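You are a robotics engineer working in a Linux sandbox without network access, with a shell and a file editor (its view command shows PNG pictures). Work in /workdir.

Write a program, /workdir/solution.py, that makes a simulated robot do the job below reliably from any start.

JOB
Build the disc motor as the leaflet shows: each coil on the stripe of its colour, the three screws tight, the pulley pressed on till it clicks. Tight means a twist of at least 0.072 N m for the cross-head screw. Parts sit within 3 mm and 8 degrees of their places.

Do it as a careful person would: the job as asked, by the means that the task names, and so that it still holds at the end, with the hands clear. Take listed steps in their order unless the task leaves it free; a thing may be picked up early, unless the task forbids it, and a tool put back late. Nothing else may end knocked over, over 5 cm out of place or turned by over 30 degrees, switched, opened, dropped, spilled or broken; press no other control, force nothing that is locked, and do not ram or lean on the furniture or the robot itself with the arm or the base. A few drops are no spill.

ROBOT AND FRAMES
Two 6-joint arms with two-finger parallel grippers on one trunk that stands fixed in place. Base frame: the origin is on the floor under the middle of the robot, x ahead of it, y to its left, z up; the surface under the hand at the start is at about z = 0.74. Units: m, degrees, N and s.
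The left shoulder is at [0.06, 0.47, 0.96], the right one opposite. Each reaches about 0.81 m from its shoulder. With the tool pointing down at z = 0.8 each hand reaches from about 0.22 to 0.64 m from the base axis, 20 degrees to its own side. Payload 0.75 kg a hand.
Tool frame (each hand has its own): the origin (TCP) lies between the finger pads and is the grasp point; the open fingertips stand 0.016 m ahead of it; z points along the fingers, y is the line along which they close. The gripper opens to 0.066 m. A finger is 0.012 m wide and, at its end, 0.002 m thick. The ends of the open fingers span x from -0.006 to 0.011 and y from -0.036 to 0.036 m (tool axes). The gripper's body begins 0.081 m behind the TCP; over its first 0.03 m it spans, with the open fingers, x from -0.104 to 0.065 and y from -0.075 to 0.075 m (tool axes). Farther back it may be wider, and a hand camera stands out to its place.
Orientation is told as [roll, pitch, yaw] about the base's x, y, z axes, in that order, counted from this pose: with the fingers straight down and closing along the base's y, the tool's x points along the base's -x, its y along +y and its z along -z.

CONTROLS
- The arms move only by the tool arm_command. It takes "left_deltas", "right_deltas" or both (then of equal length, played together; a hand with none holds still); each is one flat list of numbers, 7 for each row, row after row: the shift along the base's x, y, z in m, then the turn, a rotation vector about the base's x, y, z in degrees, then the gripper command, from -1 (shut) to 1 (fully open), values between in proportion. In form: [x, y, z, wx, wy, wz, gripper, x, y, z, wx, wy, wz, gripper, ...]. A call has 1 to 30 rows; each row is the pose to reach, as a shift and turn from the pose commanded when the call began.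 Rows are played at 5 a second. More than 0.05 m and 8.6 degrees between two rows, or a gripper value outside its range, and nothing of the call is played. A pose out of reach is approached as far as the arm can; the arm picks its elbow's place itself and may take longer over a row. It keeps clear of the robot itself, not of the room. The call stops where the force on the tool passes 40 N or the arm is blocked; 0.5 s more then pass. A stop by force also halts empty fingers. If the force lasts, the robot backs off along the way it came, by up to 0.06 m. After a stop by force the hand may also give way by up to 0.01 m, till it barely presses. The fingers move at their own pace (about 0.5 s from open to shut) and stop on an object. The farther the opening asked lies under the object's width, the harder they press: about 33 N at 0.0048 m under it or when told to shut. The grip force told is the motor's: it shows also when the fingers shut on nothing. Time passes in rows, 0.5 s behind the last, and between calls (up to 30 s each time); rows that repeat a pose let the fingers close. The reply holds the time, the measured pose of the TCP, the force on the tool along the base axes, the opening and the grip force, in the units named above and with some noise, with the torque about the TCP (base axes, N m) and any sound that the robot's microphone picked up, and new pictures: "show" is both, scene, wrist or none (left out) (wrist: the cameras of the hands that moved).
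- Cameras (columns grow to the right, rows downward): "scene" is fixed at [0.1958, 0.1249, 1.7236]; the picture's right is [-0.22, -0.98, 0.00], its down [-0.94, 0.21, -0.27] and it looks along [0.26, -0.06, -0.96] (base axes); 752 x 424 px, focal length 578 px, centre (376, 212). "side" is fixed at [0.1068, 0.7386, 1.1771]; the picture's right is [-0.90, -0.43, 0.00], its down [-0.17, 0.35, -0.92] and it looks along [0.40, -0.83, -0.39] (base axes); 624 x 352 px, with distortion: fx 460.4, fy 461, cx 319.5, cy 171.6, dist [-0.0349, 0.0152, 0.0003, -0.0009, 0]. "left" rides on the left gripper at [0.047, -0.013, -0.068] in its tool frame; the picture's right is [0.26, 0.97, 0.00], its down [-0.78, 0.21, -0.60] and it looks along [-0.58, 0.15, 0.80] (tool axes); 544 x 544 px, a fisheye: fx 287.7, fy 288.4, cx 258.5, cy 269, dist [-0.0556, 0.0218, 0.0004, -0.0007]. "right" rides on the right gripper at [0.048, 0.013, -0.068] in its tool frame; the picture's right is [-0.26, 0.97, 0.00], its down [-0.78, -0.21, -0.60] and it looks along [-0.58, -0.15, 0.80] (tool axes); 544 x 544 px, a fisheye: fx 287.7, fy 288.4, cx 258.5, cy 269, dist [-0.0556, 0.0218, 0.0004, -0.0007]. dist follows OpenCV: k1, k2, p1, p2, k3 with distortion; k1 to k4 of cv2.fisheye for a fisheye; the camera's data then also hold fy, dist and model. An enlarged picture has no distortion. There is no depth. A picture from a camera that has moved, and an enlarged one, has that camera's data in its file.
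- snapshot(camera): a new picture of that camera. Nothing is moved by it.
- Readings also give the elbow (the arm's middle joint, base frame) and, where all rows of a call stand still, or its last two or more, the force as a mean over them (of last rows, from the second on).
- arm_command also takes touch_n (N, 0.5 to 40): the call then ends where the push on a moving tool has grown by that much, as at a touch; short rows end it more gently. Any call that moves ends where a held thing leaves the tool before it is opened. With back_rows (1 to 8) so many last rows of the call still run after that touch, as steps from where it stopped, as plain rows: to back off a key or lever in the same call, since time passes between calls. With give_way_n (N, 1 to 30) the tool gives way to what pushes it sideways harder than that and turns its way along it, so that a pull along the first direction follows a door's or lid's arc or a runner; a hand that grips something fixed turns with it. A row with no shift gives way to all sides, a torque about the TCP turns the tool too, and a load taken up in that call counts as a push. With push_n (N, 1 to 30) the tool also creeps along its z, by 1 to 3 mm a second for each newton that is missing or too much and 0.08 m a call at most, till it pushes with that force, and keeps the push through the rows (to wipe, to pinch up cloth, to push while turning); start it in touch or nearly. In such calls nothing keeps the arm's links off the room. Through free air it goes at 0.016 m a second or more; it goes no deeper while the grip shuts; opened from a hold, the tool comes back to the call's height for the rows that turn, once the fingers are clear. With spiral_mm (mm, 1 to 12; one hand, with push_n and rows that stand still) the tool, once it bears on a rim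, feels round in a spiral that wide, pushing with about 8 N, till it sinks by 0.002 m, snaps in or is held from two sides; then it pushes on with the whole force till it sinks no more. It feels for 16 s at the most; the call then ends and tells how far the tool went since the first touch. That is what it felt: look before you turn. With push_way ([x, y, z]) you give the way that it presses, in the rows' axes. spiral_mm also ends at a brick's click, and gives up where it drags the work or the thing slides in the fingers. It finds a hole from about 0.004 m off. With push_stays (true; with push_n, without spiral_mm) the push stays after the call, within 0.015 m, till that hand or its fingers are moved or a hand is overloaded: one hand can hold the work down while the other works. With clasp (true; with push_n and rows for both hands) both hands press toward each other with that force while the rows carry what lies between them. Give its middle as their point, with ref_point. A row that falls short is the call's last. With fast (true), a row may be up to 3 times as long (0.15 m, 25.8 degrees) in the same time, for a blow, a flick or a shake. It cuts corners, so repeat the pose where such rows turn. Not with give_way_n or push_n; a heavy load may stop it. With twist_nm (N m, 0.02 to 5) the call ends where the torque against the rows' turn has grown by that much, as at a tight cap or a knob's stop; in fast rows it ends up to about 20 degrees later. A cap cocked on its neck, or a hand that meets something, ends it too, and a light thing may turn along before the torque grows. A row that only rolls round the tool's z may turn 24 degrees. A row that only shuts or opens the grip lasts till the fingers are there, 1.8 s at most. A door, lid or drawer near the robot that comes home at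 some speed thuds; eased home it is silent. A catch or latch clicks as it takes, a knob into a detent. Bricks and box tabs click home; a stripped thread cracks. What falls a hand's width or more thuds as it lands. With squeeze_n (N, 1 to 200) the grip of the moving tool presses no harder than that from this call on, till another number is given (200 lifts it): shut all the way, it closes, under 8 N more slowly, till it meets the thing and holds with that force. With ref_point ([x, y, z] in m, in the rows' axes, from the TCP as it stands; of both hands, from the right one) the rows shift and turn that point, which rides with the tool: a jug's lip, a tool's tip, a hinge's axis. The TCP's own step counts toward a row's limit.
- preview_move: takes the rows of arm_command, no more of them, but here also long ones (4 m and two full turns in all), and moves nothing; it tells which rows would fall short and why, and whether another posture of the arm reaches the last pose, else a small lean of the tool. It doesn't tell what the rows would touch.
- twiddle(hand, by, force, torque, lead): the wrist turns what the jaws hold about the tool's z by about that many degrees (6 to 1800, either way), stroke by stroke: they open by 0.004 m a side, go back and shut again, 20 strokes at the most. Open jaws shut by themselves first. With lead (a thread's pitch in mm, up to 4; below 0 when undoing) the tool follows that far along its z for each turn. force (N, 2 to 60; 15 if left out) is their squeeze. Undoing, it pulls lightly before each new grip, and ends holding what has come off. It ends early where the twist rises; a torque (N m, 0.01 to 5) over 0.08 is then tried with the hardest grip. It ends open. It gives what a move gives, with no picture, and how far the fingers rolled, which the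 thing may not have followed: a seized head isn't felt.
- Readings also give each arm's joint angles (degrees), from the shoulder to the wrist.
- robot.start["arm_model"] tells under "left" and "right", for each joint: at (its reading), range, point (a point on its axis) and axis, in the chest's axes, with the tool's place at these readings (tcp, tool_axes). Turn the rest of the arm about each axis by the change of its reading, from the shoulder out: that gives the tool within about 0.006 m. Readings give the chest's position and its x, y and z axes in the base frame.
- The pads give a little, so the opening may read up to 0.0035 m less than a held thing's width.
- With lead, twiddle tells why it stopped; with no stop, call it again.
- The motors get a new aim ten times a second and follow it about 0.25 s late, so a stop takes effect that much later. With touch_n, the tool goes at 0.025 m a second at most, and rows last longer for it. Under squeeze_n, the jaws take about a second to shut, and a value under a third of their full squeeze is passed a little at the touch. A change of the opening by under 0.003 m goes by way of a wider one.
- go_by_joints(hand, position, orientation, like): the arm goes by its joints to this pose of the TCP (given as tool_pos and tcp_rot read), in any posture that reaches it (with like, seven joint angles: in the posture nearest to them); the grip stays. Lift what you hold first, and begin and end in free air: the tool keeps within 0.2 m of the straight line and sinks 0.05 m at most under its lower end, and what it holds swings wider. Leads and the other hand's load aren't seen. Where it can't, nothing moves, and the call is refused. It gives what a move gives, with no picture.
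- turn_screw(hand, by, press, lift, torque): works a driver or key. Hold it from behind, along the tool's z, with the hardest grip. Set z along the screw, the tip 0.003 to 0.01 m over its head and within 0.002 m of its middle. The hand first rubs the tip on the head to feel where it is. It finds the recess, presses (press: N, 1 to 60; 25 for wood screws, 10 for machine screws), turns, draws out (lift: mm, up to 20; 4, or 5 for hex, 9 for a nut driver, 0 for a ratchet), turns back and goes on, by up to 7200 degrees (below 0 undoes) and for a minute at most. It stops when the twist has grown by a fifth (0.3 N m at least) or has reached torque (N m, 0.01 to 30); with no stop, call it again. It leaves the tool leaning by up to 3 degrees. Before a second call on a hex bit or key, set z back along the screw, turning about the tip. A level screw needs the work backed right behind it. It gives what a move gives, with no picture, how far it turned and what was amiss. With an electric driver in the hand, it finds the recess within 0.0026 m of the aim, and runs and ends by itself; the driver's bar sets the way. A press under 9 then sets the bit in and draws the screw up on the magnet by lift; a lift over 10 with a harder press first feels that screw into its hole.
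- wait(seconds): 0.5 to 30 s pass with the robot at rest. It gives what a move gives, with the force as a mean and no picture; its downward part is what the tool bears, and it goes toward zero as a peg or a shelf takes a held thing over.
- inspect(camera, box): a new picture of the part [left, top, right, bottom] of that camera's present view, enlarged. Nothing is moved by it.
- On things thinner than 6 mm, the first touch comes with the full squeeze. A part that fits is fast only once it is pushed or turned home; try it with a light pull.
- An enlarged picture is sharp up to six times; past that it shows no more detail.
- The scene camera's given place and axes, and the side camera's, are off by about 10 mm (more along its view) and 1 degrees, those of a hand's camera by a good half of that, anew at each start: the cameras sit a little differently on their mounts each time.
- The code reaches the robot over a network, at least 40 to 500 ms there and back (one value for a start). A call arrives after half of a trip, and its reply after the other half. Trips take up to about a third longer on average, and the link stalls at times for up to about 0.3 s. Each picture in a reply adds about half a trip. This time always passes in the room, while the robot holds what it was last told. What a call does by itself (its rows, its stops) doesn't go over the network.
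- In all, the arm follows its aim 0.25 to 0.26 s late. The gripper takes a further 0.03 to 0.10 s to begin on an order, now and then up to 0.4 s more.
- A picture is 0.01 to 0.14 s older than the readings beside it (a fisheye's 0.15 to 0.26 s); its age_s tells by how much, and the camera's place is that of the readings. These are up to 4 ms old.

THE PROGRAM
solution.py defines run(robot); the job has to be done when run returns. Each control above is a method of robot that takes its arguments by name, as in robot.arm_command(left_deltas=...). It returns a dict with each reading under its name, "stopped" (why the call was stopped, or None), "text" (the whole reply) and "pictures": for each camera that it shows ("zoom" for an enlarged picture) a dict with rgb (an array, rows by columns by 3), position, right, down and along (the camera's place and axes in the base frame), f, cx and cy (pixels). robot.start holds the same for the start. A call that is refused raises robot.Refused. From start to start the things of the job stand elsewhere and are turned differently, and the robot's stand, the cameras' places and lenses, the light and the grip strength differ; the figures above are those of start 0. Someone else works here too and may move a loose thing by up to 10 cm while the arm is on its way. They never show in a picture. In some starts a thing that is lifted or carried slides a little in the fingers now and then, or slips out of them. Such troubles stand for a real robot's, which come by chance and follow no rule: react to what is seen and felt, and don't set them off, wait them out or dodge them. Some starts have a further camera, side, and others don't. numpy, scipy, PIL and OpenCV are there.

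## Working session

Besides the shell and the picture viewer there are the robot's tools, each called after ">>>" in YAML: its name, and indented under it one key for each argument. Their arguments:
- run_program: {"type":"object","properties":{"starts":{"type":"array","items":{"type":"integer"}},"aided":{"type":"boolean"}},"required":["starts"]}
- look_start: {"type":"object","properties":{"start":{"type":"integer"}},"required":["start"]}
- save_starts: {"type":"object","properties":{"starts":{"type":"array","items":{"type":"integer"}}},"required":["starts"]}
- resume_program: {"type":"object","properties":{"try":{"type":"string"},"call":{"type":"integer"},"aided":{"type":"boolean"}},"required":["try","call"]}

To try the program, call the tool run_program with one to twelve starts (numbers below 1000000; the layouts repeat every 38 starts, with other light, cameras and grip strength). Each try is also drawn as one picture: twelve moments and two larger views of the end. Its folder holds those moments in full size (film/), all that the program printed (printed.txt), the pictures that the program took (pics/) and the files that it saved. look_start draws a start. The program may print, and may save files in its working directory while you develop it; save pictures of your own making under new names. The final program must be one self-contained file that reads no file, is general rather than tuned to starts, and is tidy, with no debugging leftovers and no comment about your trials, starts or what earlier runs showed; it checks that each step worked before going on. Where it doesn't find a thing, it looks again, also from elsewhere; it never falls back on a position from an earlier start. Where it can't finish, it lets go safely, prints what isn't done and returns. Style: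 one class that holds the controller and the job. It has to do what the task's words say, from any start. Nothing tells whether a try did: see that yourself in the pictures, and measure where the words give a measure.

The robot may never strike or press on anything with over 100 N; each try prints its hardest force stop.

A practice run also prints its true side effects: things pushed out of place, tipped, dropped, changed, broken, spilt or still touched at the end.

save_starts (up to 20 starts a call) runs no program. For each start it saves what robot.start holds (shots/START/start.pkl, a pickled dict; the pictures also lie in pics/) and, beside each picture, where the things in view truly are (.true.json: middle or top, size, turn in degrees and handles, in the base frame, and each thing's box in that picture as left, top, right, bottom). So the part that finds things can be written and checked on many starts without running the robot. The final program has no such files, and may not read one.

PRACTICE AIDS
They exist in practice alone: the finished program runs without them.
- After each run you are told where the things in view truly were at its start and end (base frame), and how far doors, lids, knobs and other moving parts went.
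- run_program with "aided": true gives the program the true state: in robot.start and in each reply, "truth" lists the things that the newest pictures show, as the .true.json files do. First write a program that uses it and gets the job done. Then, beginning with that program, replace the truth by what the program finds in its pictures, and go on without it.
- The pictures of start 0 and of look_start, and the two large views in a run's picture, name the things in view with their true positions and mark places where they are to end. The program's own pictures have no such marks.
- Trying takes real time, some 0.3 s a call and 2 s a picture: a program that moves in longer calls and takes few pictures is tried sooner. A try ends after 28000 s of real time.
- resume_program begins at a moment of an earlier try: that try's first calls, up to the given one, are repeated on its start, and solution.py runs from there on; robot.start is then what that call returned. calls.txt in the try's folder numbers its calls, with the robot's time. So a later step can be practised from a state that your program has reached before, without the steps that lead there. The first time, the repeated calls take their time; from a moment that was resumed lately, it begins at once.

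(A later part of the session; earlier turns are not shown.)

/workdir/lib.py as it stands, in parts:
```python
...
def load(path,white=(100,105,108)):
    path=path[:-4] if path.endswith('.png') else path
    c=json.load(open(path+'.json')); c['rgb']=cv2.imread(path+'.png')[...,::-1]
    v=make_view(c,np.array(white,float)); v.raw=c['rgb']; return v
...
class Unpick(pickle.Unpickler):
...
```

```bash
cd /workdir && cat src/p_take* src/q_put* src/r_finish* src/s_job* src/z_run*
```

```text
    # ------------------------------------------------------------------------------------------------ taking

    def examine(self, arm, thing):
        """Where a loose part is, as the hand sees it from close by; None if it isn't near where it was."""
        kind, before = thing.kind, thing.at
        view = self.look(arm, before[:3, 3], kind.radius + 16)
        view = view_with(view, screens=np.r_[view.screens, self.known_faces(thing)])
        around = [shifted(before, (x, y, 0)) for x in range(-9, 10, 3) for y in range(-9, 10, 3) if x * x + y * y < 100]
        anyhow = [at @ spun(spin) for at in (before, before @ pose(turn(X, 1))) for spin in kind.spins]
        anyhow += [resting(self.base, kind, rot, before[:3, 3]) for rot in attitudes(kind)]
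        found = Record(score=0.0)
        for guesses, reach in (([before @ spun(spin) for spin in kind.spins[:2]], 2), (around, 0.8), (anyhow, min(kind.blob / 2, 12))):
            other = recognise([view], kind, guesses, reach, thing.views)
            found = other if other.score > found.score + 0.02 else found
            self.note('examine', reach, kind.name, arm.hand, other.score, other.count, (other.at - before)[:3, 3], other.at[:3, 2])
            if found.score > 0.68:
                break
        if found.score < kind.sure:
            return None
        thing.views = thing.views[-4:] + [view]
        return lined_up(kind, right_way_up(kind, found.at, before[:3, 2]), before)

    def widest(self, arm, tool, obstacles, least):
        """The widest opening, of at least so much, for which there is room at a pose."""
        return next((gap for gap in (OPEN, 52, 40) if gap > least and self.room(arm, tool, obstacles, gap) > 5), least)

    def take(self, plan):
        """Picks a part up as planned, unless it turns out to lie otherwise; tells whether it did."""
        arm, thing, kind = plan.arm, plan.thing, plan.thing.kind
        nearest = apply(inv(plan.take.tool) @ thing.at, kind.hull.corners)[:, 2].min()
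        over = plan.take.tool @ pose(None, -UP * np.clip(TIP[2] - nearest + 18, 28, 42))
        self.take_turn(arm)
        self.travel(arm, over, self.widest(arm, over, self.obstacles([thing]), plan.take.opening))
        seen = self.examine(arm, thing)
        if seen is None:
            self.misses.append(thing.at)
            self.lose(thing, thing.at)
            return False
        tool, change = seen @ inv(thing.at) @ plan.take.tool, offset(seen, thing.at)
        rest = resting(self.base, kind, seen[:3, :3], seen[:3, 3])
        thing.at = rest if rest[2, 3] > seen[2, 3] - 3 else seen
        if np.linalg.norm(change[:3]) > 10 or np.linalg.norm(change[3:]) > 0.15 or freedom(joints_for(arm, tool)) < -3:
            return False
        point = TIP - UP * plan.grip.depth
        self.glide(arm, shifted(tool, UP * 0.5), opening=plan.take.opening)
        self.settle(arm, point, apply(tool, point), 1.0 if kind is SCREW else 1.5, (-1.6, 1.2), 4)
        self.note(' at grip', (apply(tool_of(arm), point) - apply(tool, point)), offset(tool_of(arm), tool)[3:] * 57.3)
        self.grip(arm, plan.grip.width + 3, 0, squeeze_n=200)
        arm.held, arm.hold = thing, shifted(plan.hold, (inv(tool_of(arm)) @ tool)[:3, 3] * (1, 0, 1))
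        self.glide(arm, true_tool(arm, self.lifted(arm, tool_of(arm), tool[2, 3] + 30)))
        self.note(' gap', arm.gap, plan.grip.width)
        return True

    def sight_hold(self, arm, around=None):
        """Measures how the hand holds its part, in a close view that it gives back. Faces around it may hide some of it."""
        kind = arm.held.kind
        close = self.look(arm, apply(tool_of(arm), arm.hold[:3, 3]), kind.radius + 6)
        view = close if around is None else view_with(close, screens=np.r_[close.screens, around])
        pivot = pose(None, TIP - UP * 3)
        near = [(0, 0, 0), (4, 0, 1.5), (-4, 0, 1.5), (4, 0, -1.5), (-4, 0, -1.5), (12, 0, 0), (-12, 0, 0)]
        for moves in (near, list(product((0, -15, 15, -35, 35, -60, 60), (0, -4, 4), (0, -5, 5, 10)))):
            guesses = [view.tool @ pivot @ pose(turn(Y, pitch), (x, 0, z)) @ inv(pivot) @ arm.hold for pitch, x, z in moves]
            firm = firmness((2, 0.7, 2), np.array((2, 4, 2)) * (1 if moves is near else 2.5), view.tool[:3, :3])
            found = best_fit(kind.shape, guesses, [view], firm, (3, 1.6, 0.9) if moves is near else (4, 3, 2, 1.4, 0.9), 400)
            self.note(' hold', found.score, found.count, offset(inv(view.tool) @ found.at, arm.hold) * DEG)
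            if found.score > 0.5:
                break
        if found.score > 0.3:
            arm.hold = inv(view.tool) @ found.at
        return close

    # ------------------------------------------------------------------------------------------------ putting

    def frame(self):
        """What the hand takes its bearings from: the base, with the plate once that is on."""
        plate = [placed(PLATE.shape, spun(0, UP * 60)) for thing in self.things if thing.fitted and thing.kind is PLATE]
        return joined(base_shape(self.stripes), *plate)

    def fitted_faces(self, base, without=None):
        """The faces of the other parts that are in, when the base is seen at this pose."""
        faces = [apply(t.at, t.kind.shape.faces) for t in self.things if t.fitted and t is not without and t.kind is not PLATE]
        return apply(base @ inv(self.base), np.concatenate([np.zeros((0, 3, 3))] + faces))

    def covered(self, view, base):
        """The view with the parts that are in, and the one in the hand, among what hides the frame in it."""
        held = [apply(view.tool @ view.arm.hold, view.arm.held.kind.shape.faces)] if view.arm.held else []
        return view_with(view, screens=np.concatenate([view.screens, self.fitted_faces(base)] + held))

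    def sight_work(self, arm, *close):
        """Where the base is, as this hand sees it from where it stands."""
        view = self.look(arm)
        rough = fit(joined(self.frame(), fixtures_shape()), self.base, [self.covered(view, self.base)], firmness(3, 0.7), (5, 2.5), 900)
        found = fit(self.frame(), rough.at, [self.covered(v, rough.at) for v in (view, *close)], firmness(1, 0.3), (2, 1.1), 700)
        self.note(' work', rough.score, found.score, found.count, offset(found.at, self.base) * DEG, offset(found.at, rough.at)[:3])
        return found.at

    def enter(self, arm, seat, entry):
        """One try at getting the held part into the mouth of its seat, which lies entry higher; tells how deep it got."""
        kind = arm.held.kind
        point, mouth = apply(arm.hold, UP * kind.foot), apply(seat, UP * (kind.foot + entry))
        goal = shifted(seat, UP * (entry + 4)) @ inv(arm.hold)
        off = offset(goal, tool_of(arm))
        if np.linalg.norm(off[:3]) > 6 or np.linalg.norm(off[3:]) * kind.radius > 0.6:
            self.glide(arm, goal)
        good = self.settle(arm, point, mouth - UP * 0.5, 0.55, (2, 7))
        self.note(' over', good, apply(tool_of(arm), point) - mouth, offset(tool_of(arm), goal)[3:] * 57.3)
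        for aim in (4, 6.5):
            miss = self.dip(arm, point, mouth - UP * aim) - UP * aim
            self.note('   dip', miss, np.array(self.reply[arm.hand + '_wrist_force']))
            if -miss[2] > min(2.5, entry / 2):
                break
        return -miss[2]

    def lower(self, arm, seat, until):
        """Takes the held part down along its seat's axis till it is so high over it, or goes no further."""
        point, foot = apply(arm.hold, UP * arm.held.kind.foot), apply(seat, UP * arm.held.kind.foot)
        height, stalls = apply(tool_of(arm), point)[2] - foot[2], 0
        while height > until and stalls < 2:
            target = foot + UP * max(until - 2 - 2 * stalls, height - 6)
            self.step(arm, np.linalg.solve(self.rates(arm, point), target - apply(tool_of(arm), point)), free=False)
            before, height = height, apply(tool_of(arm), point)[2] - foot[2]
            stalls += before - height < 1
            self.note('   low', apply(tool_of(arm), point) - foot, np.array(self.reply[arm.hand + '_wrist_force']))

    def release(self, arm):
        """Eases off, lets go of the part, and draws the hand back."""
        thing, gap = arm.held, arm.gap
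        self.step(arm, np.zeros(3), free=False)
        arm.held = None
        self.grip(arm, gap + 3.5, gap + 7)
        back = tool_of(arm) @ pose(None, -UP * 35)
        self.glide(arm, back, 18)
        self.grip(arm, self.widest(arm, back, self.obstacles([thing]), gap + 7))

    def insert(self, arm, end):
        """Brings the held part into its slot, measuring anew for each try; gives the base's pose if it went in."""
        slot, kind = end.slot, arm.held.kind
        self.travel(arm, shifted(end.seat, UP * (slot.entry + slot.hover)) @ inv(arm.hold))
        for peck in range(14):
            base = self.sight_work(arm, self.sight_hold(arm))
            seat = lined_up(kind, base @ slot.seat, tool_of(arm) @ arm.hold)
            depth = self.enter(arm, shifted(seat, polar(0.9 * (peck > 2), 137.5 * peck)), slot.entry)
            if slot.entry <= 5 and (depth > 0.3 * slot.entry or peck > 2):
                return base
            if depth > 2.5:
                self.lower(arm, seat, slot.until)
                self.sight_hold(arm, np.r_[apply(base, self.frame().faces), self.fitted_faces(base)])
                height, aside, turned = misfit(kind, tool_of(arm) @ arm.hold, seat)
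                self.note(' in', height, aside, turned)
                if height < slot.entry - 2.5 and aside < 4 and turned < 12:
                    return base
            self.glide(arm, shifted(tool_of(arm), UP * (slot.entry + 7 - misfit(kind, tool_of(arm) @ arm.hold, seat)[0])))
        return None

    def sight_slot(self, arm, slot, base, height):
        """Looks closely at a part that is up to some height over its slot; gives the base's pose and the part's fit."""
        kind, seat = slot.kind, base @ slot.seat
        view = self.look(arm, seat[:3, 3] + UP * min(kind.top, 8), kind.radius + 16)
        covered = self.covered(view, base)
        covered.screens = np.r_[covered.screens, apply(seat, kind.shape.faces)[:0 if kind is PLATE else None]]
        base = fit(self.frame(), base, [covered], firmness(1.5, 0.2), (2.5, 1.4, 0.8), 500).at
        seat = base @ slot.seat
        frame = base_shape() if kind is PLATE else self.frame()
        view.screens = np.r_[view.screens, apply(base, frame.faces), self.fitted_faces(base, slot.thing)]
        guesses = [shifted(seat, UP * h) @ spun(spin) for h in np.arange(0, height + 1, 1.5)
                   for spin in ((0, 15, 30) if kind is ROTOR else (0,))]
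        firm = firmness((0.3, 0.3, 1), 1) if kind is SCREW else firmness((1, 1, 1.5), (3, 3, 5))
        shape = head_shape() if kind is SCREW else kind.shape
        found = best_fit(shape, guesses, [view], firm, (1.5, 1, 0.6) if kind is SCREW else (2.5, 1.5, 0.9), 300)
        found.view = view
        self.note(' slot', found.score, found.count, np.array(misfit(kind, found.at, seat)), offset(base, self.base)[:3])
        return base, found

    def check(self, arm, thing, slot, base):
        """Sees whether a part that was let go in its slot sits right, and takes note of where it is."""
        base, found = self.sight_slot(arm, slot, base, slot.entry + 1)
        height, aside, turned = misfit(thing.kind, found.at, base @ slot.seat)
        thing.at = self.base @ inv(base) @ found.at
        if found.score < 0.3:
            self.lose(thing, thing.at)
        elif height < {SCREW.name: 7.5, PULLEY.name: 13}.get(thing.kind.name, 1.8) and aside < 2.2 and turned < 6:
            slot.thing, thing.fitted = thing, True

    def set_down(self, arm, end):
        thing = arm.held
        self.travel(arm, shifted(end.tool, UP * 14))
        self.glide(arm, shifted(end.tool, -UP * 2.5), 7, free=False)
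        thing.at, thing.relays, thing.views = settled(self.base, thing.kind, end.seat), thing.relays + 1, []
        self.release(arm)

    def put_aside(self, arm):
        """Sets the held part down on a free spot, or else back where it came from."""
        thing = arm.held
        slots = [slot for step in self.steps for slot in step if slot.kind is thing.kind]
        end = self.ending(self.stagings(thing, slots, arm)(arm, arm.hold), arm.gap, self.obstacles([thing]))
        self.set_down(arm, end if end.cost < math.inf else Record(seat=thing.at, tool=shifted(thing.at, UP) @ inv(arm.hold)))

    def deliver(self, plan):
        """Takes the part that has been picked up to the best of the plan's endings for the way in which it is held."""
        arm, thing = plan.arm, plan.thing
        self.sight_hold(arm)
        end = self.ending(plan.endings(arm, arm.hold), arm.gap, self.obstacles([thing]))
        if end.cost == math.inf:
            raise RuntimeError("the %s sits badly in the fingers" % thing.kind.name)
        if end.slot is None:
            return self.set_down(arm, end)
        base = self.insert(arm, end)
        if base is None:
            raise RuntimeError("%s won't go in" % end.slot.name)
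        thing.at, thing.views = self.base @ inv(base) @ tool_of(arm) @ arm.hold, []
        self.release(arm)
        self.check(arm, thing, end.slot, base)

    # ------------------------------------------------------------------------------------------------ fastening

    def fan(self, slot):
        """The best arm and range of tool poses for turning a screw by its head. An upright tool only rolls; one that has to
        lean swings round the screw's axis, with the low corner of its fingertips at the head."""
        top, obstacles, fans = apply(self.base, slot.seat[:3, 3] + UP * 5.9), self.obstacles([slot.thing]), []
        for arm, tilt in product(self.arms, (0, 4, 14, 20, 26, 32, 38, 44)):
            way, ways = heading(top - arm.shoulder), np.arange(-150, 151, 10)
            lowest = np.array([8.5 if tilt > 4 else 0, 0, TIP[2]])
            point = lowest + tool_axes(0, tilt).T @ (X * np.interp(tilt, (4, 14, 20), (0, 2.5, 1.3)) + UP * 1.5)

            def tool(turned, at, way=way, tilt=tilt, point=point):
                rot = tool_axes(way + turned, tilt) if tilt > 4 else tool_axes(way, tilt, -turned)
                return pose(rot, at + UP * (1.5 if tilt else 1.8) - rot @ point)

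            def cost(turned):
                low = tool(turned, top + UP * 2)
                q = joints_for(arm, low)
                usable = freedom(q) > 2 and strain(q) < 9 and clearance(self.base, obstacles, low, 20)[1] > 4
                return strain(np.r_[q[:5], 0]) if usable else math.inf
            costs = np.array([cost(turned) for turned in ways])
            fans += [Record(arm=arm, rolls=tilt <= 4, tool=tool, point=point, start=ways[j], sweep=ways[j] - ways[i], tilt=tilt,
                            cost=300 / (ways[j] - ways[i] - 20) + costs[i:j + 1].max() + tilt / 20 + 2 * (tilt > 4))
                     for i in range(len(ways)) for j in range(i + 4, len(ways))]
        best = min(fans, key=lambda fan: fan.cost)
        if best.cost == math.inf:
            raise RuntimeError("%s is out of reach" % slot.name)
        self.note('fan', best.arm.hand, best.tilt, best.start, best.sweep, best.cost)
        return best

    def stroke(self, fan, at, start, end, opening, **options):
        """Turns the hand about a screw's axis, from one of the fan's angles to another."""
        arm = fan.arm
        path = [joints_for(arm, fan.tool(turned, at)) for turned in np.linspace(start, end, 2 + int(abs(end - start) / 23.4))]
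        if fan.rolls:
            path = [np.r_[joints(arm, arm.read)[:5], q[5]] for q in path[1:]]
        else:
            path = self.eased(arm, [joints_for(arm, fan.tool(turned, at)) for turned in np.linspace(start, end, 25)], 38)
        return self.play(arm, path, opening, free=False, **options)

    def tighten(self, slot):
        """Runs a screw down with the fingers, stroke by stroke, till their hardest grip slips on it and it stays put."""
        fan = self.fan(slot)
        arm, thing, gap = fan.arm, slot.thing, 19
        self.take_turn(arm)
        self.travel(arm, fan.tool(fan.start, apply(self.base, slot.seat[:3, 3] + UP * 24)), gap)
        base, height, cross, firm, proofs, turned = self.sight_work(arm), 7.0, 0.0, False, [], fan.start
        for count in range(30 + 2 * 2700 // int(fan.sweep)):
            base, found = self.sight_slot(arm, slot, base, height + 1)
            if found.score < 0.3:
                raise RuntimeError("%s can't be made out" % slot.name)
            height, before, cross = misfit(SCREW, found.at, base @ slot.seat)[0], cross, cross_angle(found.view, found.at)
            thing.at = shifted(self.base @ slot.seat, UP * max(height, 0))
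            stayed = firm and height < 1.2 and abs(wrap(cross - before, 90)) < 9
            proofs = proofs + [twist] if stayed else []
            self.note('screw', count, height, cross, stayed, np.array(proofs))
            if len(proofs) >= 5 or len(proofs) >= 2 and max(proofs) >= 0.08:
                slot.fast = True
                break
            at = found.at[:3, 3] + UP * (5.9 - np.clip(height - 0.3, 0, 0.8))
            goal = fan.tool(fan.start, at)
            if np.linalg.norm(offset(goal, tool_of(arm)) * (1, 1, 1, 150, 150, 150)) > 6:
                self.glide(arm, goal)
            self.settle(arm, fan.point, apply(goal, fan.point), 1.0, (-1.0, 0.8), 3)
            self.note(' at head', apply(tool_of(arm), fan.point) - apply(goal, fan.point))
            last = height < 0.9
            sweep = min(fan.sweep, 300 if not last else 50 if proofs or fan.sweep < 120 else 130)
            reply = self.stroke(fan, at, fan.start, fan.start - sweep, 0, squeeze_n=200 if last else 15)
            twist = np.dot(reply[arm.hand + "_wrist_torque"], UP) * self.TWIST
            firm = last and arm.gap > 6.5 and not reply["stopped"]
            self.note(' stroke', sweep, arm.gap, reply[arm.hand + '_finger_force'], np.array(reply[arm.hand + '_wrist_torque']), float(np.dot(reply[arm.hand + '_wrist_torque'], tool_of(arm)[:3, 2])), apply(tool_of(arm), fan.point) - apply(goal, fan.point))
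            self.stroke(fan, at + UP * 0.7, fan.start - sweep, fan.start, gap)
        self.glide(arm, shifted(tool_of(arm), UP * 25), 18)

    TWIST = 1

    def press(self, slot):
        """Presses the pulley home with the fingertips, harder and harder till it clicks."""
        thing, gap = slot.thing, 20
        obstacles, options = self.obstacles([thing]), []
        for arm, tilt, spin in product(self.arms, range(0, 45, 5), (0, 30, -30, 90, -90)):
            rot = tool_axes(heading(thing.at[:3, 3] - arm.shoulder), tilt, spin * (tilt == 0))
            point = TIP + X * 5.5 * (tilt > 0)
            tool = pose(rot, apply(thing.at, UP * PULLEY.top) - rot @ point)
            options.append(Record(arm=arm, tool=tool, point=point, cost=self.effort(arm, tool)))
        best = cheapest(options, lambda option: self.crowding(option.tool, gap, obstacles), 20)
        if best.cost == math.inf:
            raise RuntimeError("the pulley is out of reach")
        arm = best.arm
        self.take_turn(arm)
        self.travel(arm, best.tool @ pose(None, -UP * 30), 40)
        base, found = self.sight_slot(arm, slot, self.sight_work(arm), slot.entry)
        top = apply(found.at, UP * PULLEY.top)
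        tool = pose(best.tool[:3, :3], top - best.tool[:3, :3] @ best.point)
        self.glide(arm, shifted(tool, UP * 4), opening=gap)
        self.settle(arm, best.point, top, 1.0, (1, 6), 3)
        start, clicked = arm.aim, False
        for depth in range(10, 70, 6):
            reply = self.send(arm, [shifted(start, -UP * (depth - k)) for k in (3, 0)], [gap] * 2)
            clicked = "click" in reply["text"]
            self.note(' press', depth, apply(tool_of(arm), best.point) - top, np.array(reply[arm.hand + '_wrist_force']), clicked)
            if clicked or reply["stopped"]:
                break
        self.step(arm, np.zeros(3), free=False)
        self.glide(arm, tool @ pose(None, -UP * 30), 18)
        self.grip(arm, 40)
        base, found = self.sight_slot(arm, slot, base, slot.entry)
        thing.at = self.base @ inv(base) @ found.at
        slot.fast = misfit(PULLEY, found.at, base @ slot.seat)[0] < (2.5 if clicked else 0.8)

    # ------------------------------------------------------------------------------------------------ the job

    def open_points(self, slots):
        return [slot for slot in slots if slot.thing is None or slot.kind in (SCREW, PULLEY) and not slot.fast]

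    def advance(self, slots):
        """Does the next thing that a step of the leaflet needs."""
        for arm in self.arms:
            if arm.held:
                self.put_aside(arm)
        empty = [slot for slot in slots if slot.thing is None]
        if not empty:
            slot = self.open_points(slots)[0]
            return self.tighten(slot) if slot.kind is SCREW else self.press(slot)
        things = [thing for thing in self.things if not thing.fitted and any(slot.kind is thing.kind for slot in empty)]
        plans = [self.best_plan(thing, [slot for slot in empty if slot.kind is thing.kind]) for thing in things if thing.at is not None]
        plan = min(plans + [Record(cost=math.inf)], key=lambda plan: plan.cost)
        missing = [thing for thing in things if thing.at is None]
        if missing and (plan.cost == math.inf or missing[0].last is not None):
            return self.search(missing[0])
        if plan.cost == math.inf:
            self.lose(things[0], things[0].at)
            raise RuntimeError("no grip is found for the %s" % things[0].kind.name)
        self.note('PLAN', plan.thing.kind.name, plan.arm.hand, plan.cost, (inv(self.base) @ plan.thing.at)[:3, 3].round(), 'tilt', int(angle(plan.thing.at[:3, 2], UP)), 'w', plan.grip.width, np.degrees(joints_for(plan.arm, plan.take.tool)).round(), np.degrees(joints_for(plan.arm, plan.end.tool)).round(), plan.end.slot.name if plan.end.slot else (inv(self.base) @ plan.end.seat)[:3, 3].round())
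        if self.take(plan):
            self.deliver(plan)

    def complete(self, slots):
        """Works at a step of the leaflet till it is done, taking setbacks as they come."""
        for _ in range(10 + 6 * len(slots)):
            if not self.open_points(slots):
                return
            try:
                self.advance(slots)
            except (RuntimeError, self.robot.Refused) as setback:
                print("Setback:", setback)
        if self.open_points(slots):
            raise RuntimeError("too many setbacks")

    def withdraw(self):
        for arm in self.arms:
            if arm.held:
                self.put_aside(arm)
            self.park(arm)

    def build(self):
        try:
            self.take_stock(self.survey())
            for slots in self.steps:
                self.complete(slots)
        except (RuntimeError, self.robot.Refused) as failure:
            print("Giving up:", failure)
        self.withdraw()
        left = [slot.name + (" (in, but not fast)" if slot.thing else "") for slots in self.steps for slot in self.open_points(slots)]
        print("Not done: " + ", ".join(left) if left else "The motor is built.")


def run(robot):
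    MotorBuilder(robot).build()
```

```bash
cd /workdir && ls runs/029_start1 | head -40; ls runs | tail -30; cat x10.py; cat lib.py; cat ed.py; tail -60 runs/029_start9/notes.txt
```

```text
calls.txt
film
film.png
log.pkl
notes.txt
pic0.pkl
pics
printed.txt
solution.py
state_116.pkl
state_130.pkl
state_133.pkl
state_135.pkl
state_137.pkl
state_158.pkl
state_160.pkl
state_174.pkl
state_211.pkl
state_214.pkl
state_216.pkl
state_218.pkl
state_230.pkl
state_233.pkl
state_259.pkl
state_276.pkl
state_293.pkl
state_297.pkl
state_301.pkl
state_325.pkl
state_358.pkl
state_37.pkl
state_39.pkl
state_57.pkl
state_59.pkl
state_80.pkl
state_93.pkl
014_start5
015_start0
016_start0
017_start0
018_start0
019_start0
020_start0
021_start0
022_start3
022_start5
022_start9
023_start0
024_start0
025_start0
026_start0
027_start0
028_start1
028_start13
028_start14
028_start16
028_start19
028_start21
028_start22
028_start5
028_start8
028_start9
029_start0
029_start1
029_start2
029_start9


def experiment(d):
    s = start_of(d); d.note('start', s)
    steps(d, (0, 2, 3, 4, 5, 6, 7) if s in (9, 2) else range(8), minutes=22)
import os
os.environ.setdefault('OMP_NUM_THREADS','1'); os.environ.setdefault('OPENBLAS_NUM_THREADS','1')
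import glob,json,pickle,sys,time
_s=''.join(open(_f).read() for _f in sorted(glob.glob('/workdir/src/[a-y]_*.py'))); open('/workdir/v/all.py','w').write(_s); exec(compile(_s,'/workdir/v/all.py','exec'))
np.set_printoptions(precision=2,suppress=True,linewidth=170)
def load(path,white=(100,105,108)):
    path=path[:-4] if path.endswith('.png') else path
    c=json.load(open(path+'.json')); c['rgb']=cv2.imread(path+'.png')[...,::-1]
    v=make_view(c,np.array(white,float)); v.raw=c['rgb']; return v
def draw(v,shape,at,img=None,sc=1,gamma=1):
    if img is None: img=cv2.resize(((getattr(v,'raw',v.rgb)[...,::-1]/255.)**gamma*255).astype('u1'),None,fx=sc,fy=sc,interpolation=cv2.INTER_CUBIC)
    t=trace(shape,at,v,3,1500)
    if t:
      for p,s in zip(t.pixels,pulls(t,at,1.)[0].max(1)):
        cv2.circle(img,tuple((((p+.5)*sc-.5)*16).astype(int)),10,(0,255,0) if s>0.3 else (255,0,255),-1,cv2.LINE_AA,4)
    return img
def crop(v,shape,at,size=300,half=None,gamma=.7,centre=None):
    p=project(v,apply(at,shape.ends[:,0])); c=(p.max(0)+p.min(0))/2 if centre is None else project(v,centre); h=half or max(20,(p.max(0)-p.min(0)).max()*.7)
    sc=size/2/h; M=np.array([[sc,0,size/2-c[0]*sc],[0,sc,size/2-c[1]*sc]])
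    img=cv2.warpAffine(((getattr(v,'raw',v.rgb)[...,::-1]/255.)**gamma*255).astype('u1'),M,(size,size),flags=cv2.INTER_CUBIC)
    t=trace(shape,at,v,3,500)
    if t:
      for q,s in zip(t.pixels,pulls(t,at,1.)[0].max(1)):
        cv2.circle(img,tuple(((M@np.r_[q,1])*16).astype(int)),9,(0,255,0) if s>0.3 else (255,0,255),-1,cv2.LINE_AA,4)
    return img
def tile(ims,cols,path='/workdir/v/a.png',labels=None):
    ims=[i.copy() for i in ims]
    for i,l in zip(ims,labels or []): cv2.putText(i,str(l),(3,14),0,.45,(0,255,255),1,cv2.LINE_AA)
    ims+=[np.zeros_like(ims[0])]*(-len(ims)%cols)
    cv2.imwrite(path,np.vstack([np.hstack(ims[i:i+cols]) for i in range(0,len(ims),cols)]))
DEG=np.array([1,1,1,57.296,57.296,57.296])
def bundle(build,p,fixed,groups,searches=(8,5,3,3),firm=firmness(20,10),wd=0.3):
    """groups: list of [views, pose]; fits the dimensions p"""
    names=[k for k in p if k not in fixed]; p=dict(p); n=len(names); poses=[g[1] for g in groups]
    for srch in searches:
        s=build(p); poses=[fit(s,a,g[0],firm,(srch,),600,g[1]).at for a,g in zip(poses,groups)]
        D=[(build({**p,k:p[k]+0.01}).ends-s.ends)/0.01 for k in names]
        N=n+6*len(groups); x=np.zeros(N); T=[]
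        for i,(g,a) in enumerate(zip(groups,poses)):
            for v in g[0]:
                t=trace(s,a,v,srch,600)
                if not t: continue
                S=slopes(t,a); J=np.zeros((len(S),N)); J[:,n+6*i:n+6*i+6]=S
                for j,d in enumerate(D): J[:,j]=(((d[t.edge,0]*(1-t.share[:,None])+d[t.edge,1]*t.share[:,None])@a[:3,:3].T)*S[:,:3]).sum(1)
                T.append((t,J))
        for sp in np.geomspace(srch/2,0.8,8):
            H=np.zeros((N,N)); H[:n,:n]=np.eye(n)*wd; H[n:,n:]=np.kron(np.eye(len(groups)),firm); g=-H@x
            for t,J in T:
                m=t.found-(J@x)[:,None]; pu=t.strength*np.exp(-.5*(m/sp)**2); to=pu.sum(1); W=J.T/(to+.15)/sp**2
                H+=W*to@J; g+=W@(pu*m).sum(1)
            x+=np.linalg.solve(H,g)
        for j,k in enumerate(names): p[k]+=x[j]
        poses=[nudge(a,x[n+6*i:n+6*i+6]) for i,a in enumerate(poses)]
    sd=np.sqrt(np.diag(np.linalg.inv(H)))
    print(' '.join(f'{k}={p[k]:.2f}({sd[j]:.2f})' for j,k in enumerate(names)))
    return p,poses

ALLKINDS={k.name:k for k in KIT}
class Unpick(pickle.Unpickler):
    def persistent_load(self,p): return ALLKINDS[p[1]] if p[0]=='kind' else cv2.imdecode(np.frombuffer(p[1],'u1'),1).astype(np.float32)
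def state(run,n):
    run=sorted(glob.glob('/workdir/runs/'+run+'*'),key=len)[0]; d=MotorBuilder.__new__(MotorBuilder); vars(d).update(Unpick(open(run+'/state_%d.pkl'%n,'rb')).load()); d.note=lambda *a:print(*[round(float(x),2) if isinstance(x,(float,np.floating)) else x for x in a]); return d
def getrun(run,only=None):
    run=sorted(glob.glob('/workdir/runs/'+run+'*'),key=len)[0]; L=Record(**Unpick(open(run+'/log.pkl','rb')).load()); L.dir=run
    files=[f for f in sorted(glob.glob(run+'/pics/*.png'),key=lambda f:int(f.split('/')[-1].split('_')[0])) if '/000_' not in f]
    L.views=[]
    for s,f in zip(L.shots,files[len(files)-len(L.shots):]):
        if only and s['n'] not in only: continue
        v=Record(**s); v.raw=cv2.imread(f)[...,::-1]; v.rgb=cv2.GaussianBlur(v.raw.astype(np.float32),(0,0),.8); v.file=f
        v.arm=[a for a in L.arms if a.hand==s['hand']][0]; L.views.append(v)
    return L
def truth(start):
    T=[]
    for f in sorted(glob.glob(f'/workdir/shots/{start}/pics/*.true.json')):
        J=json.load(open(f))
        for t in (J if isinstance(J,list) else J.get('things',[])):
            if not any(t['name']==u['name'] and t['centre']==u['centre'] for u in T): T.append(t)
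    return T
def base_of(start):
    T=truth(start)
    for key,d in (('board',(-30,0)),('plate',(41,-190)),('screwdriver',(-115,-239))):
        for t in T:
            if key in t['name']: return np.array([t['centre'][0]*1000-d[0],t['centre'][1]*1000-d[1],749])
def plot(series,size=(330,260),title=''):
    im=np.full((size[1],size[0],3),255,'u1'); A=np.concatenate([np.c_[x,y] for x,y in series]); lo,hi=A.min(0),A.max(0); hi=np.maximum(hi,lo+1e-6)
    f=lambda p:((p-lo)/(hi-lo)*(size[0]-50,-(size[1]-45))+(40,size[1]-20))
    for (x,y),c in zip(series,[(200,0,0),(0,0,200),(0,140,0),(0,140,200),(140,0,140),(0,0,0)]*9):
        P=f(np.c_[x,y]).astype(np.int32); cv2.polylines(im,[P],False,c,1,cv2.LINE_AA); [cv2.circle(im,tuple(map(int,p)),2,c,-1) for p in P]
    for t,p in (('%.2f'%lo[0],(35,size[1]-4)),('%.2f'%hi[0],(size[0]-45,size[1]-4)),('%.2f'%lo[1],(0,size[1]-20)),('%.2f'%hi[1],(0,30)),(title,(60,14))): cv2.putText(im,t,p,0,.4,(0,0,0),1,cv2.LINE_AA)
    return im
KINDS=(('red coil', COILS[RED]), ('yellow coil', COILS[YELLOW]), ('blue coil', COILS[BLUE]), ('bearing', BEARING), ('sleeve', SLEEVE),('pulley', PULLEY), ('head screw', SCREW), ('rotor', ROTOR), ('plate', PLATE))
def true_parts(start):
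    b=base_of(start); out=[]
    for t in truth(start):
        k=next((k for key,k in KINDS if key in t['name']),None)
        if k: out.append(Record(kind=k,c=np.array(t['centre'])*1000-b,yaw=t['yaw'],tilt=t['tilt']))
    return out
SET=(1,5,8,9,13,14,16,19,21,22)
def sub(path,old,new):
    path='/workdir/'+path; s=open(path).read(); assert old in s,(path,old); open(path,'w').write(s.replace(old,new))
def between(path,a,b,new):
    path='/workdir/'+path; s=open(path).read(); i=s.index(a); j=s.index(b,i) if b else len(s); open(path,'w').write(s[:i]+new+s[j:])
430 t862  at head [1.12 0.03 1.61]
431 t866  stroke 50 7.9 21.8 [ 0.11  0.05 -0.02] 0.03 [-0.02 -2.72  1.87]
433 t870  slot 0.79 104 [-0.34  1.13  2.19] [ 2.22  0.61 -0.48]
433 t870 screw 28 -0.34 -33.87 False []
434 t871      settle [-0.92  0.12 -3.28] [0.74 0.   0.33] [ 0.74  0.18 -0.  ] [1. 1. 1.]
435 t873      settle [-0.21  0.35 -1.87] [0.12 0.   0.07] [ 0.   0.4 -0. ] [1.   1.15 1.  ]
436 t874      settle [-0.17  0.28 -1.48] [0.11 0.   0.2 ] [ 0.   -0.49  0.  ] [1. 1. 1.]
436 t874  at head [ 0.45 -1.28  1.8 ]
437 t878  stroke 50 7.8 20.7 [-0.15 -0.32  0.03] 0.08 [-0.44 -1.9   1.68]
439 t881  slot 0.78 101 [-0.52  1.18  2.31] [ 2.13  0.35 -0.32]
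439 t881 screw 29 -0.52 5.28 False []
440 t883      settle [-0.71 -0.82 -1.99] [1.07 0.   0.57] [0.02 0.11 1.86] [1. 1. 1.]
441 t885      settle [-0.64 -0.5  -3.19] [0.84 0.   0.64] [1.67 0.74 1.6 ] [1.9  1.15 1.  ]
442 t886      settle [-0.25  0.41 -2.2 ] [0.16 0.   0.11] [0.   0.06 0.  ] [1. 1. 1.]
442 t886  at head [-0.49 -0.64  2.16]
443 t890  stroke 50 7.8 21.4 [-0.2  -0.15  0.07] -0.05 [-0.75 -1.94  2.15]
445 t893  slot 0.8 90 [-0.59  1.15  2.3 ] [ 2.36  0.28 -0.43]
445 t893 screw 30 -0.59 -41.04 False []
446 t895      settle [-0.94  0.35 -4.13] [0.63 0.   0.45] [0.64 0.93 0.  ] [1. 1. 1.]
447 t896      settle [-0.23  0.39 -2.05] [0.44 0.   0.03] [-0.   -0.15 -0.  ] [1. 1. 1.]
448 t898      settle [-0.57 -0.12 -1.35] [0.56 0.   0.46] [-0.92  0.85 -0.  ] [1.   1.15 1.  ]
448 t898  at head [ 1.14 -0.8   2.29]
449 t901  stroke 50 7.9 20.6 [0.07 0.25 0.  ] -0.1 [ 0.02 -2.46  2.07]
451 t905  slot 0.78 82 [-0.6   0.87  2.15] [ 2.5   0.07 -0.49]
451 t905 screw 31 -0.6 16.38 False []
452 t907      settle [-1.25 -0.72 -1.38] [1.47 0.   0.34] [ 0.24  0.41 -0.  ] [1. 1. 1.]
453 t908      settle [-0.96 -0.39 -1.64] [1.04 0.   0.25] [-0.38 -0.11 -0.  ] [1.9 1.  1. ]
454 t909      settle [-1.32  0.21 -2.37] [1.03 0.   0.53] [ 0.16  0.25 -0.19] [2.8  1.15 1.  ]
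454 t909  at head [ 0.94 -0.54  1.97]
455 t913  stroke 50 8.2 21.2 [ 0.08  0.31 -0.04] -0.1 [-0.52 -2.    1.93]
457 t917  slot 0.75 82 [-0.6   0.86  2.25] [ 2.82 -0.33 -0.45]
457 t917 screw 32 -0.6 7.76 True [-0.04]
458 t918      settle [ 0.44 -0.67 -2.22] [0.03 0.   1.29] [-0.    0.15  0.44] [1. 1. 1.]
459 t920      settle [ 0.67  0.19 -2.42] [0.66 0.   0.83] [0.62 0.19 0.45] [1.   1.15 1.  ]
460 t921      settle [ 0.22  0.95 -2.62] [0.69 0.   0.14] [ 0.21 -0.19 -0.  ] [1.  1.3 1. ]
460 t921  at head [-0.11 -0.7   2.13]
461 t925  stroke 50 7.5 21.9 [ 0.02 -0.06 -0.01] 0.04 [-1.24 -1.22  2.07]
463 t929  slot 0.75 85 [-0.6   0.91  2.13] [ 3.13 -0.94 -0.25]
463 t929 screw 33 -0.6 6.78 True [-0.04 -0.01]
464 t930      settle [ 0.79 -1.21 -2.13] [0.38 0.   1.91] [-0.    0.68  1.42] [1. 1. 1.]
465 t932      settle [ 0.73  1.29 -2.28] [1.32 0.   0.36] [ 1.33  0.46 -0.  ] [1. 1. 1.]
466 t933      settle [ 0.09  1.39 -1.43] [0.82 0.   0.68] [-0.26 -0.    0.59] [1. 1. 1.]
466 t933  at head [-0.82 -0.96  2.01]
467 t937  stroke 50 7.8 21.1 [ 0.09  0.29 -0.06] -0.07 [-0.24 -1.96  2.59]
469 t940  slot 0.75 84 [-0.58  0.88  2.22] [ 3.54 -0.9  -0.56]
469 t940 screw 34 -0.58 7.22 True [-0.04 -0.01 -0.06]
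470 t942      settle [-0.96 -0.33 -1.83] [1.01 0.   0.23] [ 0.18  1.05 -0.  ] [1. 1. 1.]
471 t944      settle [-0.95  0.38 -1.36] [0.61 0.   0.64] [-0.28 -0.    0.62] [1.9 1.  1. ]
472 t945      settle [-0.61 -0.02 -1.82] [0.55 0.   0.19] [ 0.64  0.29 -0.  ] [2.8 1.  1. ]
472 t945  at head [ 0.58 -0.77  2.11]
473 t948  stroke 50 7.6 21.0 [-0.04  0.1   0.02] -0.08 [-0.58 -1.98  2.08]
475 t952  slot 0.76 83 [-0.59  0.87  2.27] [ 3.6  -0.91 -0.51]
475 t952 screw 35 -0.59 6.03 True [-0.04 -0.01 -0.06  0.02]
476 t954      settle [-1.24 -0.26 -2.94] [1.22 0.   0.24] [ 0.05 -0.16 -0.  ] [1. 1. 1.]
477 t955      settle [-1.1  -0.37 -2.13] [1.15 0.   0.05] [0.05 0.47 0.  ] [1.9  1.15 1.  ]
478 t957      settle [-1.22 -0.71 -1.33] [1.43 0.   0.33] [-0.11 -0.21 -0.  ] [2.8 1.  1. ]
478 t957  at head [1.1  0.34 2.82]
479 t960  stroke 50 7.1 21.0 [ 0.1   0.33 -0.02] -0.11 [ 0.62 -2.65  3.21]
481 t964  slot 0.76 82 [-0.57  0.83  2.24] [ 2.99 -0.55 -0.36]
481 t964 screw 36 -0.57 6.36 True [-0.04 -0.01 -0.06  0.02 -0.02]
```

View /workdir/start0/pics/000_scene.png

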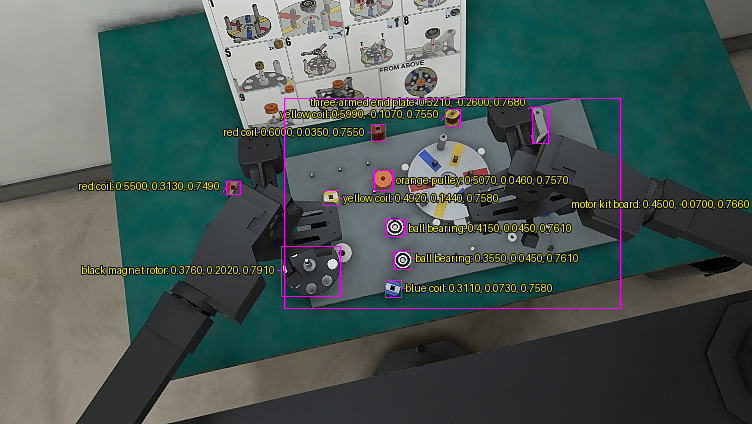

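```bash
cd /workdir && ls runs | head -20; ls runs/001*/pics | head -30; ls v | head -100; cat runs/029_start9/printed.txt | tail; cat v/d2.py
```

```text
002_start0
004_start0
005_start0
006_start3
006_start4
006_start5
006_start9
007_start3
007_start9
008_start3
008_start9
009_start3
010_start0
010_start22
010_start5
011_start0
012_start0
013_start0
013_start5
014_start0
a.png
all.py
an2.txt
b.png
c.png
d.png
d1.py
d2.py
drv.pkl
e1.py
f1.py
o1.txt
o2.txt
s1.py
s2.py
s3.py
t1.py
t10.py
t2.py
t3.py
t4.py
t5.py
t6.py
t7.py
t8.py
t9.py
truth0.pkl
    for k in which: d.complete(d.steps[k])
                    ~~~~~~~~~~^^^^^^^^^^^^
  File "solution.py", line 1840, in complete
    self.advance(slots)
    ~~~~~~~~~~~~^^^^^^^
  File "solution.py", line 1930, in advance
    if os.path.exists('/workdir/STOP') or time.time() > self.until: raise KeyError('stopped by hand')
                                                                    ^^^^^^^^^^^^^^^^^^^^^^^^^^^^^^^^^
KeyError: 'stopped by hand'
real 2314 cpu 90 robot 966 calls 482
exec(open('/workdir/lib.py').read())
def squircle(a,b,z,e,n=32):
    t=np.arange(n)*2*np.pi/n; w=np.c_[np.cos(t),np.sin(t)]
    r=((abs(w[:,0])/a)**e+(abs(w[:,1])/b)**e)**(-1/e)
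    return np.c_[w*r[:,None],np.full(n,float(z))]
def handle(p):
    k=p['k']
    R=[(0.01,p['z0'],2,1),(p['r0'],p['z0'],2,1),(p['r1'],p['z1'],p['e1'],1),(p['r2'],p['z1']+8,p['e2'],k),(p['r3'],p['z1']+18,p['e'],k),(p['r4'],p['z4'],p['e'],k),(p['r5'],p['z4']+3,p['e'],k),(p['r5']*.6,p['z6']-1,p['e'],k),(0.01,p['z6'],2,1)]
    return loft([squircle(r,r*kk,z,e) for r,z,e,kk in R],[RED,RED,DARK,DARK,DARK,RED,RED,RED],(0,3,4,6,7,8))
def build(p):
    h=placed(handle(p),pose(turn(X,-p['lean'])@turn(Y,p['lx'])@turn(UP,p['spin']),(p['tx'],p['ty'],0)))
    return joined(h,lathe([(p['ro'],0),(p['ro'],p['h']),(p['ri'],p['h']),(p['ri'],5)],PLAIN,32))
groups=[]
for run in ('028_start1','028_start22','028_start5','028_start9','028_start16','028_start8','028_start13','028_start14','028_start19','028_start21'):
    L=getrun(run); at=L.base@pose(None,(-115,-240,0)); pt=at[:3,3]+UP*50
    V=[v for v in L.views if v.fisheye and in_frame(v,project(v,pt),40) and np.linalg.norm(v.at[:3,3]-pt)<360 and v.arm.hand=='right']
    for v in V: register(v.arm,v)
    groups.append([V,at]); print(run,len(V))
p=dict(z0=43,r0=11.5,z1=53,r1=13,e1=2.2,r2=15.5,e2=2.6,r3=17,r4=17,z4=88,r5=15,z6=96,e=3,k=1.0,lean=7,lx=0,spin=0,tx=0,ty=-4,ro=13,ri=10,h=42)
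p,poses=bundle(build,p,('ri',),groups,(7,5,4,3,3),firmness(1.5,0.3))
for g,a in zip(groups,poses): print(offset(a,g[1])*DEG)
s=build(p); tile([crop(v,s,a,320,gamma=.55) for g,a in list(zip(groups,poses))[:5] for v in g[0][-3:]],5)
pickle.dump(p,open('v/drv.pkl','wb'))ls: cannot access 'runs/001*/pics': No such file or directory
```

```bash
cd /workdir && ls runs/002_start0/pics runs/004_start0/pics runs/005_start0/pics | head -80; ls *.py *.png 2>/dev/null
```

```text
runs/002_start0/pics:
001_zoom.png
011_zoom.png
019_zoom.png
dev.py
ed.py
lay.py
lib.py
mont.py
sh.py
solution.py
x1.py
x10.py
x2.py
x3.py
x4.py
x5.py
x6.py
x7.py
x8.py
x9.py
xh.pyls: cannot access 'runs/004_start0/pics': No such file or directory
ls: cannot access 'runs/005_start0/pics': No such file or directory
```

View /workdir/runs/002_start0/pics/001_zoom.png

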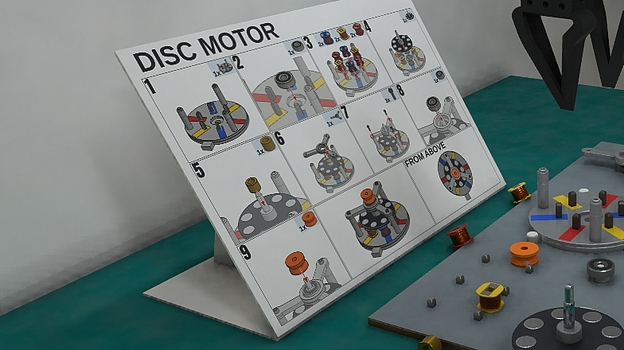

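View /workdir/runs/002_start0/pics/011_zoom.png

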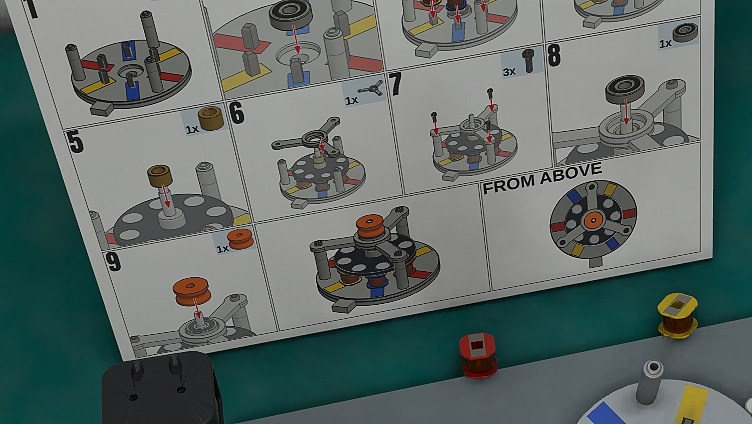

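```bash
cd /workdir && cat > v/r1.py <<'E'
exec(open('/workdir/lib.py').read())
import re,collections
for r in sorted(glob.glob('runs/02[89]*')):
    L=Record(**Unpick(open(r+'/log.pkl','rb')).load())
    for n,name,k,rep,aims in L.calls:
        t=rep['text']
        if 'reach' in t or 'short' in t or rep.get('stopped'):
            print(r,n,name,rep.get('stopped'),[l for l in t.split('\n') if 'reach' in l or 'short' in l])
print(L.calls[50][3]['text'])
E
python3 v/r1.py | cut -c1-330; cat v/s3.py
```

```text
runs/029_start1 275 arm_command None ['left hand out of reach, approached as far as the arm can: row 3 (row 3: joint 2 at its end (1 is at the shoulder); short by 0.01 m and 0.0 degrees)']
runs/029_start1 280 arm_command stopped in row 5 (left hand): the force on the tool passed its limit at 40 N (the readings are from after the stop); the commanded pose is now the measured one []
runs/029_start1 288 arm_command None ["left hand out of reach, approached as far as the arm can: row 2 (row 2: the arm would meet the robot's body; short by 0.017 m and 0.0 degrees)"]
runs/029_start1 289 arm_command None ["left hand out of reach, approached as far as the arm can: row 10 (row 10: the arm would meet the robot's body; short by 0.008 m and 0.0 degrees)"]
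time_s: 134.9
left_tool_pos: [0.4796, 0.0304, 0.7929]
left_tcp_rot: [2.5, -14.6, -37.1]
left_wrist_force: [-0.2, -0.9, -1.3]
left_wrist_torque: [-0.07, -0.15, -0.03]
left_finger_gap: 0.0287
left_finger_force: 20.9
left_joint angles: [48.0, 54.1, 0.0, 55.8, -6.2, 56.5, 14.0]
left_elbow: [0.2435, 0.2617, 1.0901]
right_tool_pos: [0.4751, -0.4818, 0.9803]
right_tcp_rot: [2.2, -2.4, 8.4]
right_wrist_force: [1.3, -0.1, -0.4]
right_wrist_torque: [0.04, 0.04, -0.01]
right_finger_gap: 0.0655
right_finger_force: 0.0
right_joint angles: [-2.9, 10.9, 0.0, 91.4, 2.7, 75.9, -12.0]
right_elbow: [0.1744, -0.4769, 1.2421]
left joints allow a turn about the tool's z of: [190.0, -160.0]
chest position: [-0.0002, 0.0, 0.96]
chest axes: [[1.0, 0.0, 0.0], [0.0, 1.0, 0.0], [0.0, 0.0, 1.0]]
exec(open('/workdir/lib.py').read())
def lug(p):
    ways=np.r_[np.linspace(-131,131,20),160,200]
    def circle(r): return np.array([polar(r,w) for w in ways])
    rim=circle(p['R']); rim[-2:]=(-45,p['w'],0),(-45,-p['w'],0)
    a=math.sqrt(p['R']**2-p['w']**2); rim[0]=(-a,-p['w'],0); rim[19]=(-a,p['w'],0)
    arm=loft([circle(p['r'])+UP*(5.9-p['c']),circle(p['r'])+p['zh']*UP,rim+p['zb']*UP,rim+5.9*UP,circle(p['rc'])+5.9*UP,circle(p['r'])+UP*(5.9-p['c'])],PLAIN,(0,5))
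    return joined(arm,lathe([(p['rp'],-48),(p['rp'],0)],PLAIN,20,quiet=(0,1)),lathe([(4,3),(p['ri'],3),(p['ri'],-5)],ANY,20,quiet=(0,2)))
pairs={153:120,163:120,168:120,181:240,187:240,193:240,200:240,222:240,234:240,239:240,258:0,266:0,273:0,280:0,285:0,289:0,294:0,330:0,445:0}
L=getrun('029_start9',set(pairs)); groups=[]
p=dict(R=10.55,w=7.96,r=2.8,rc=3.3,c=0.5,zh=3,zb=0,rp=7,ri=2.7)
for v in L.views:
    at=L.base@spun(pairs[v.n])@pose(None,(64,0,60))
    sc=apply(v.tool@v.hold,SCREW.shape.faces) if v.held else apply(at@pose(None,(0,0,5 if v.n<300 else 2 if v.n<400 else 0)),SCREW.shape.faces)
    v.screens=np.r_[v.screens,sc]
    f=best_fit(lug(p),[shifted(at,(x,y,0)) for x in (-2,0,2) for y in (-2,0,2)],[v],firmness((1.5,1.5,.4),.3),(1.5,1,.7),400)
    print(v.n,round(f.score,2),f.count,offset(f.at,at)*DEG); groups.append([[v],f.at])
p,poses=bundle(lug,p,(),groups,(5,4,3,3),firmness((1,1,.3),.2))
s=lug(p)
for g,a in zip(groups,poses): print(offset(a,g[1])*DEG)
tile([crop(g[0][0],s,a,320,gamma=1,half=g[0][0].focal[0]*15/np.linalg.norm(a[:3,3]-g[0][0].at[:3,3]),centre=a[:3,3]+UP*5) for g,a in zip(groups,poses)],5,labels=[g[0][0].n for g in groups])
```

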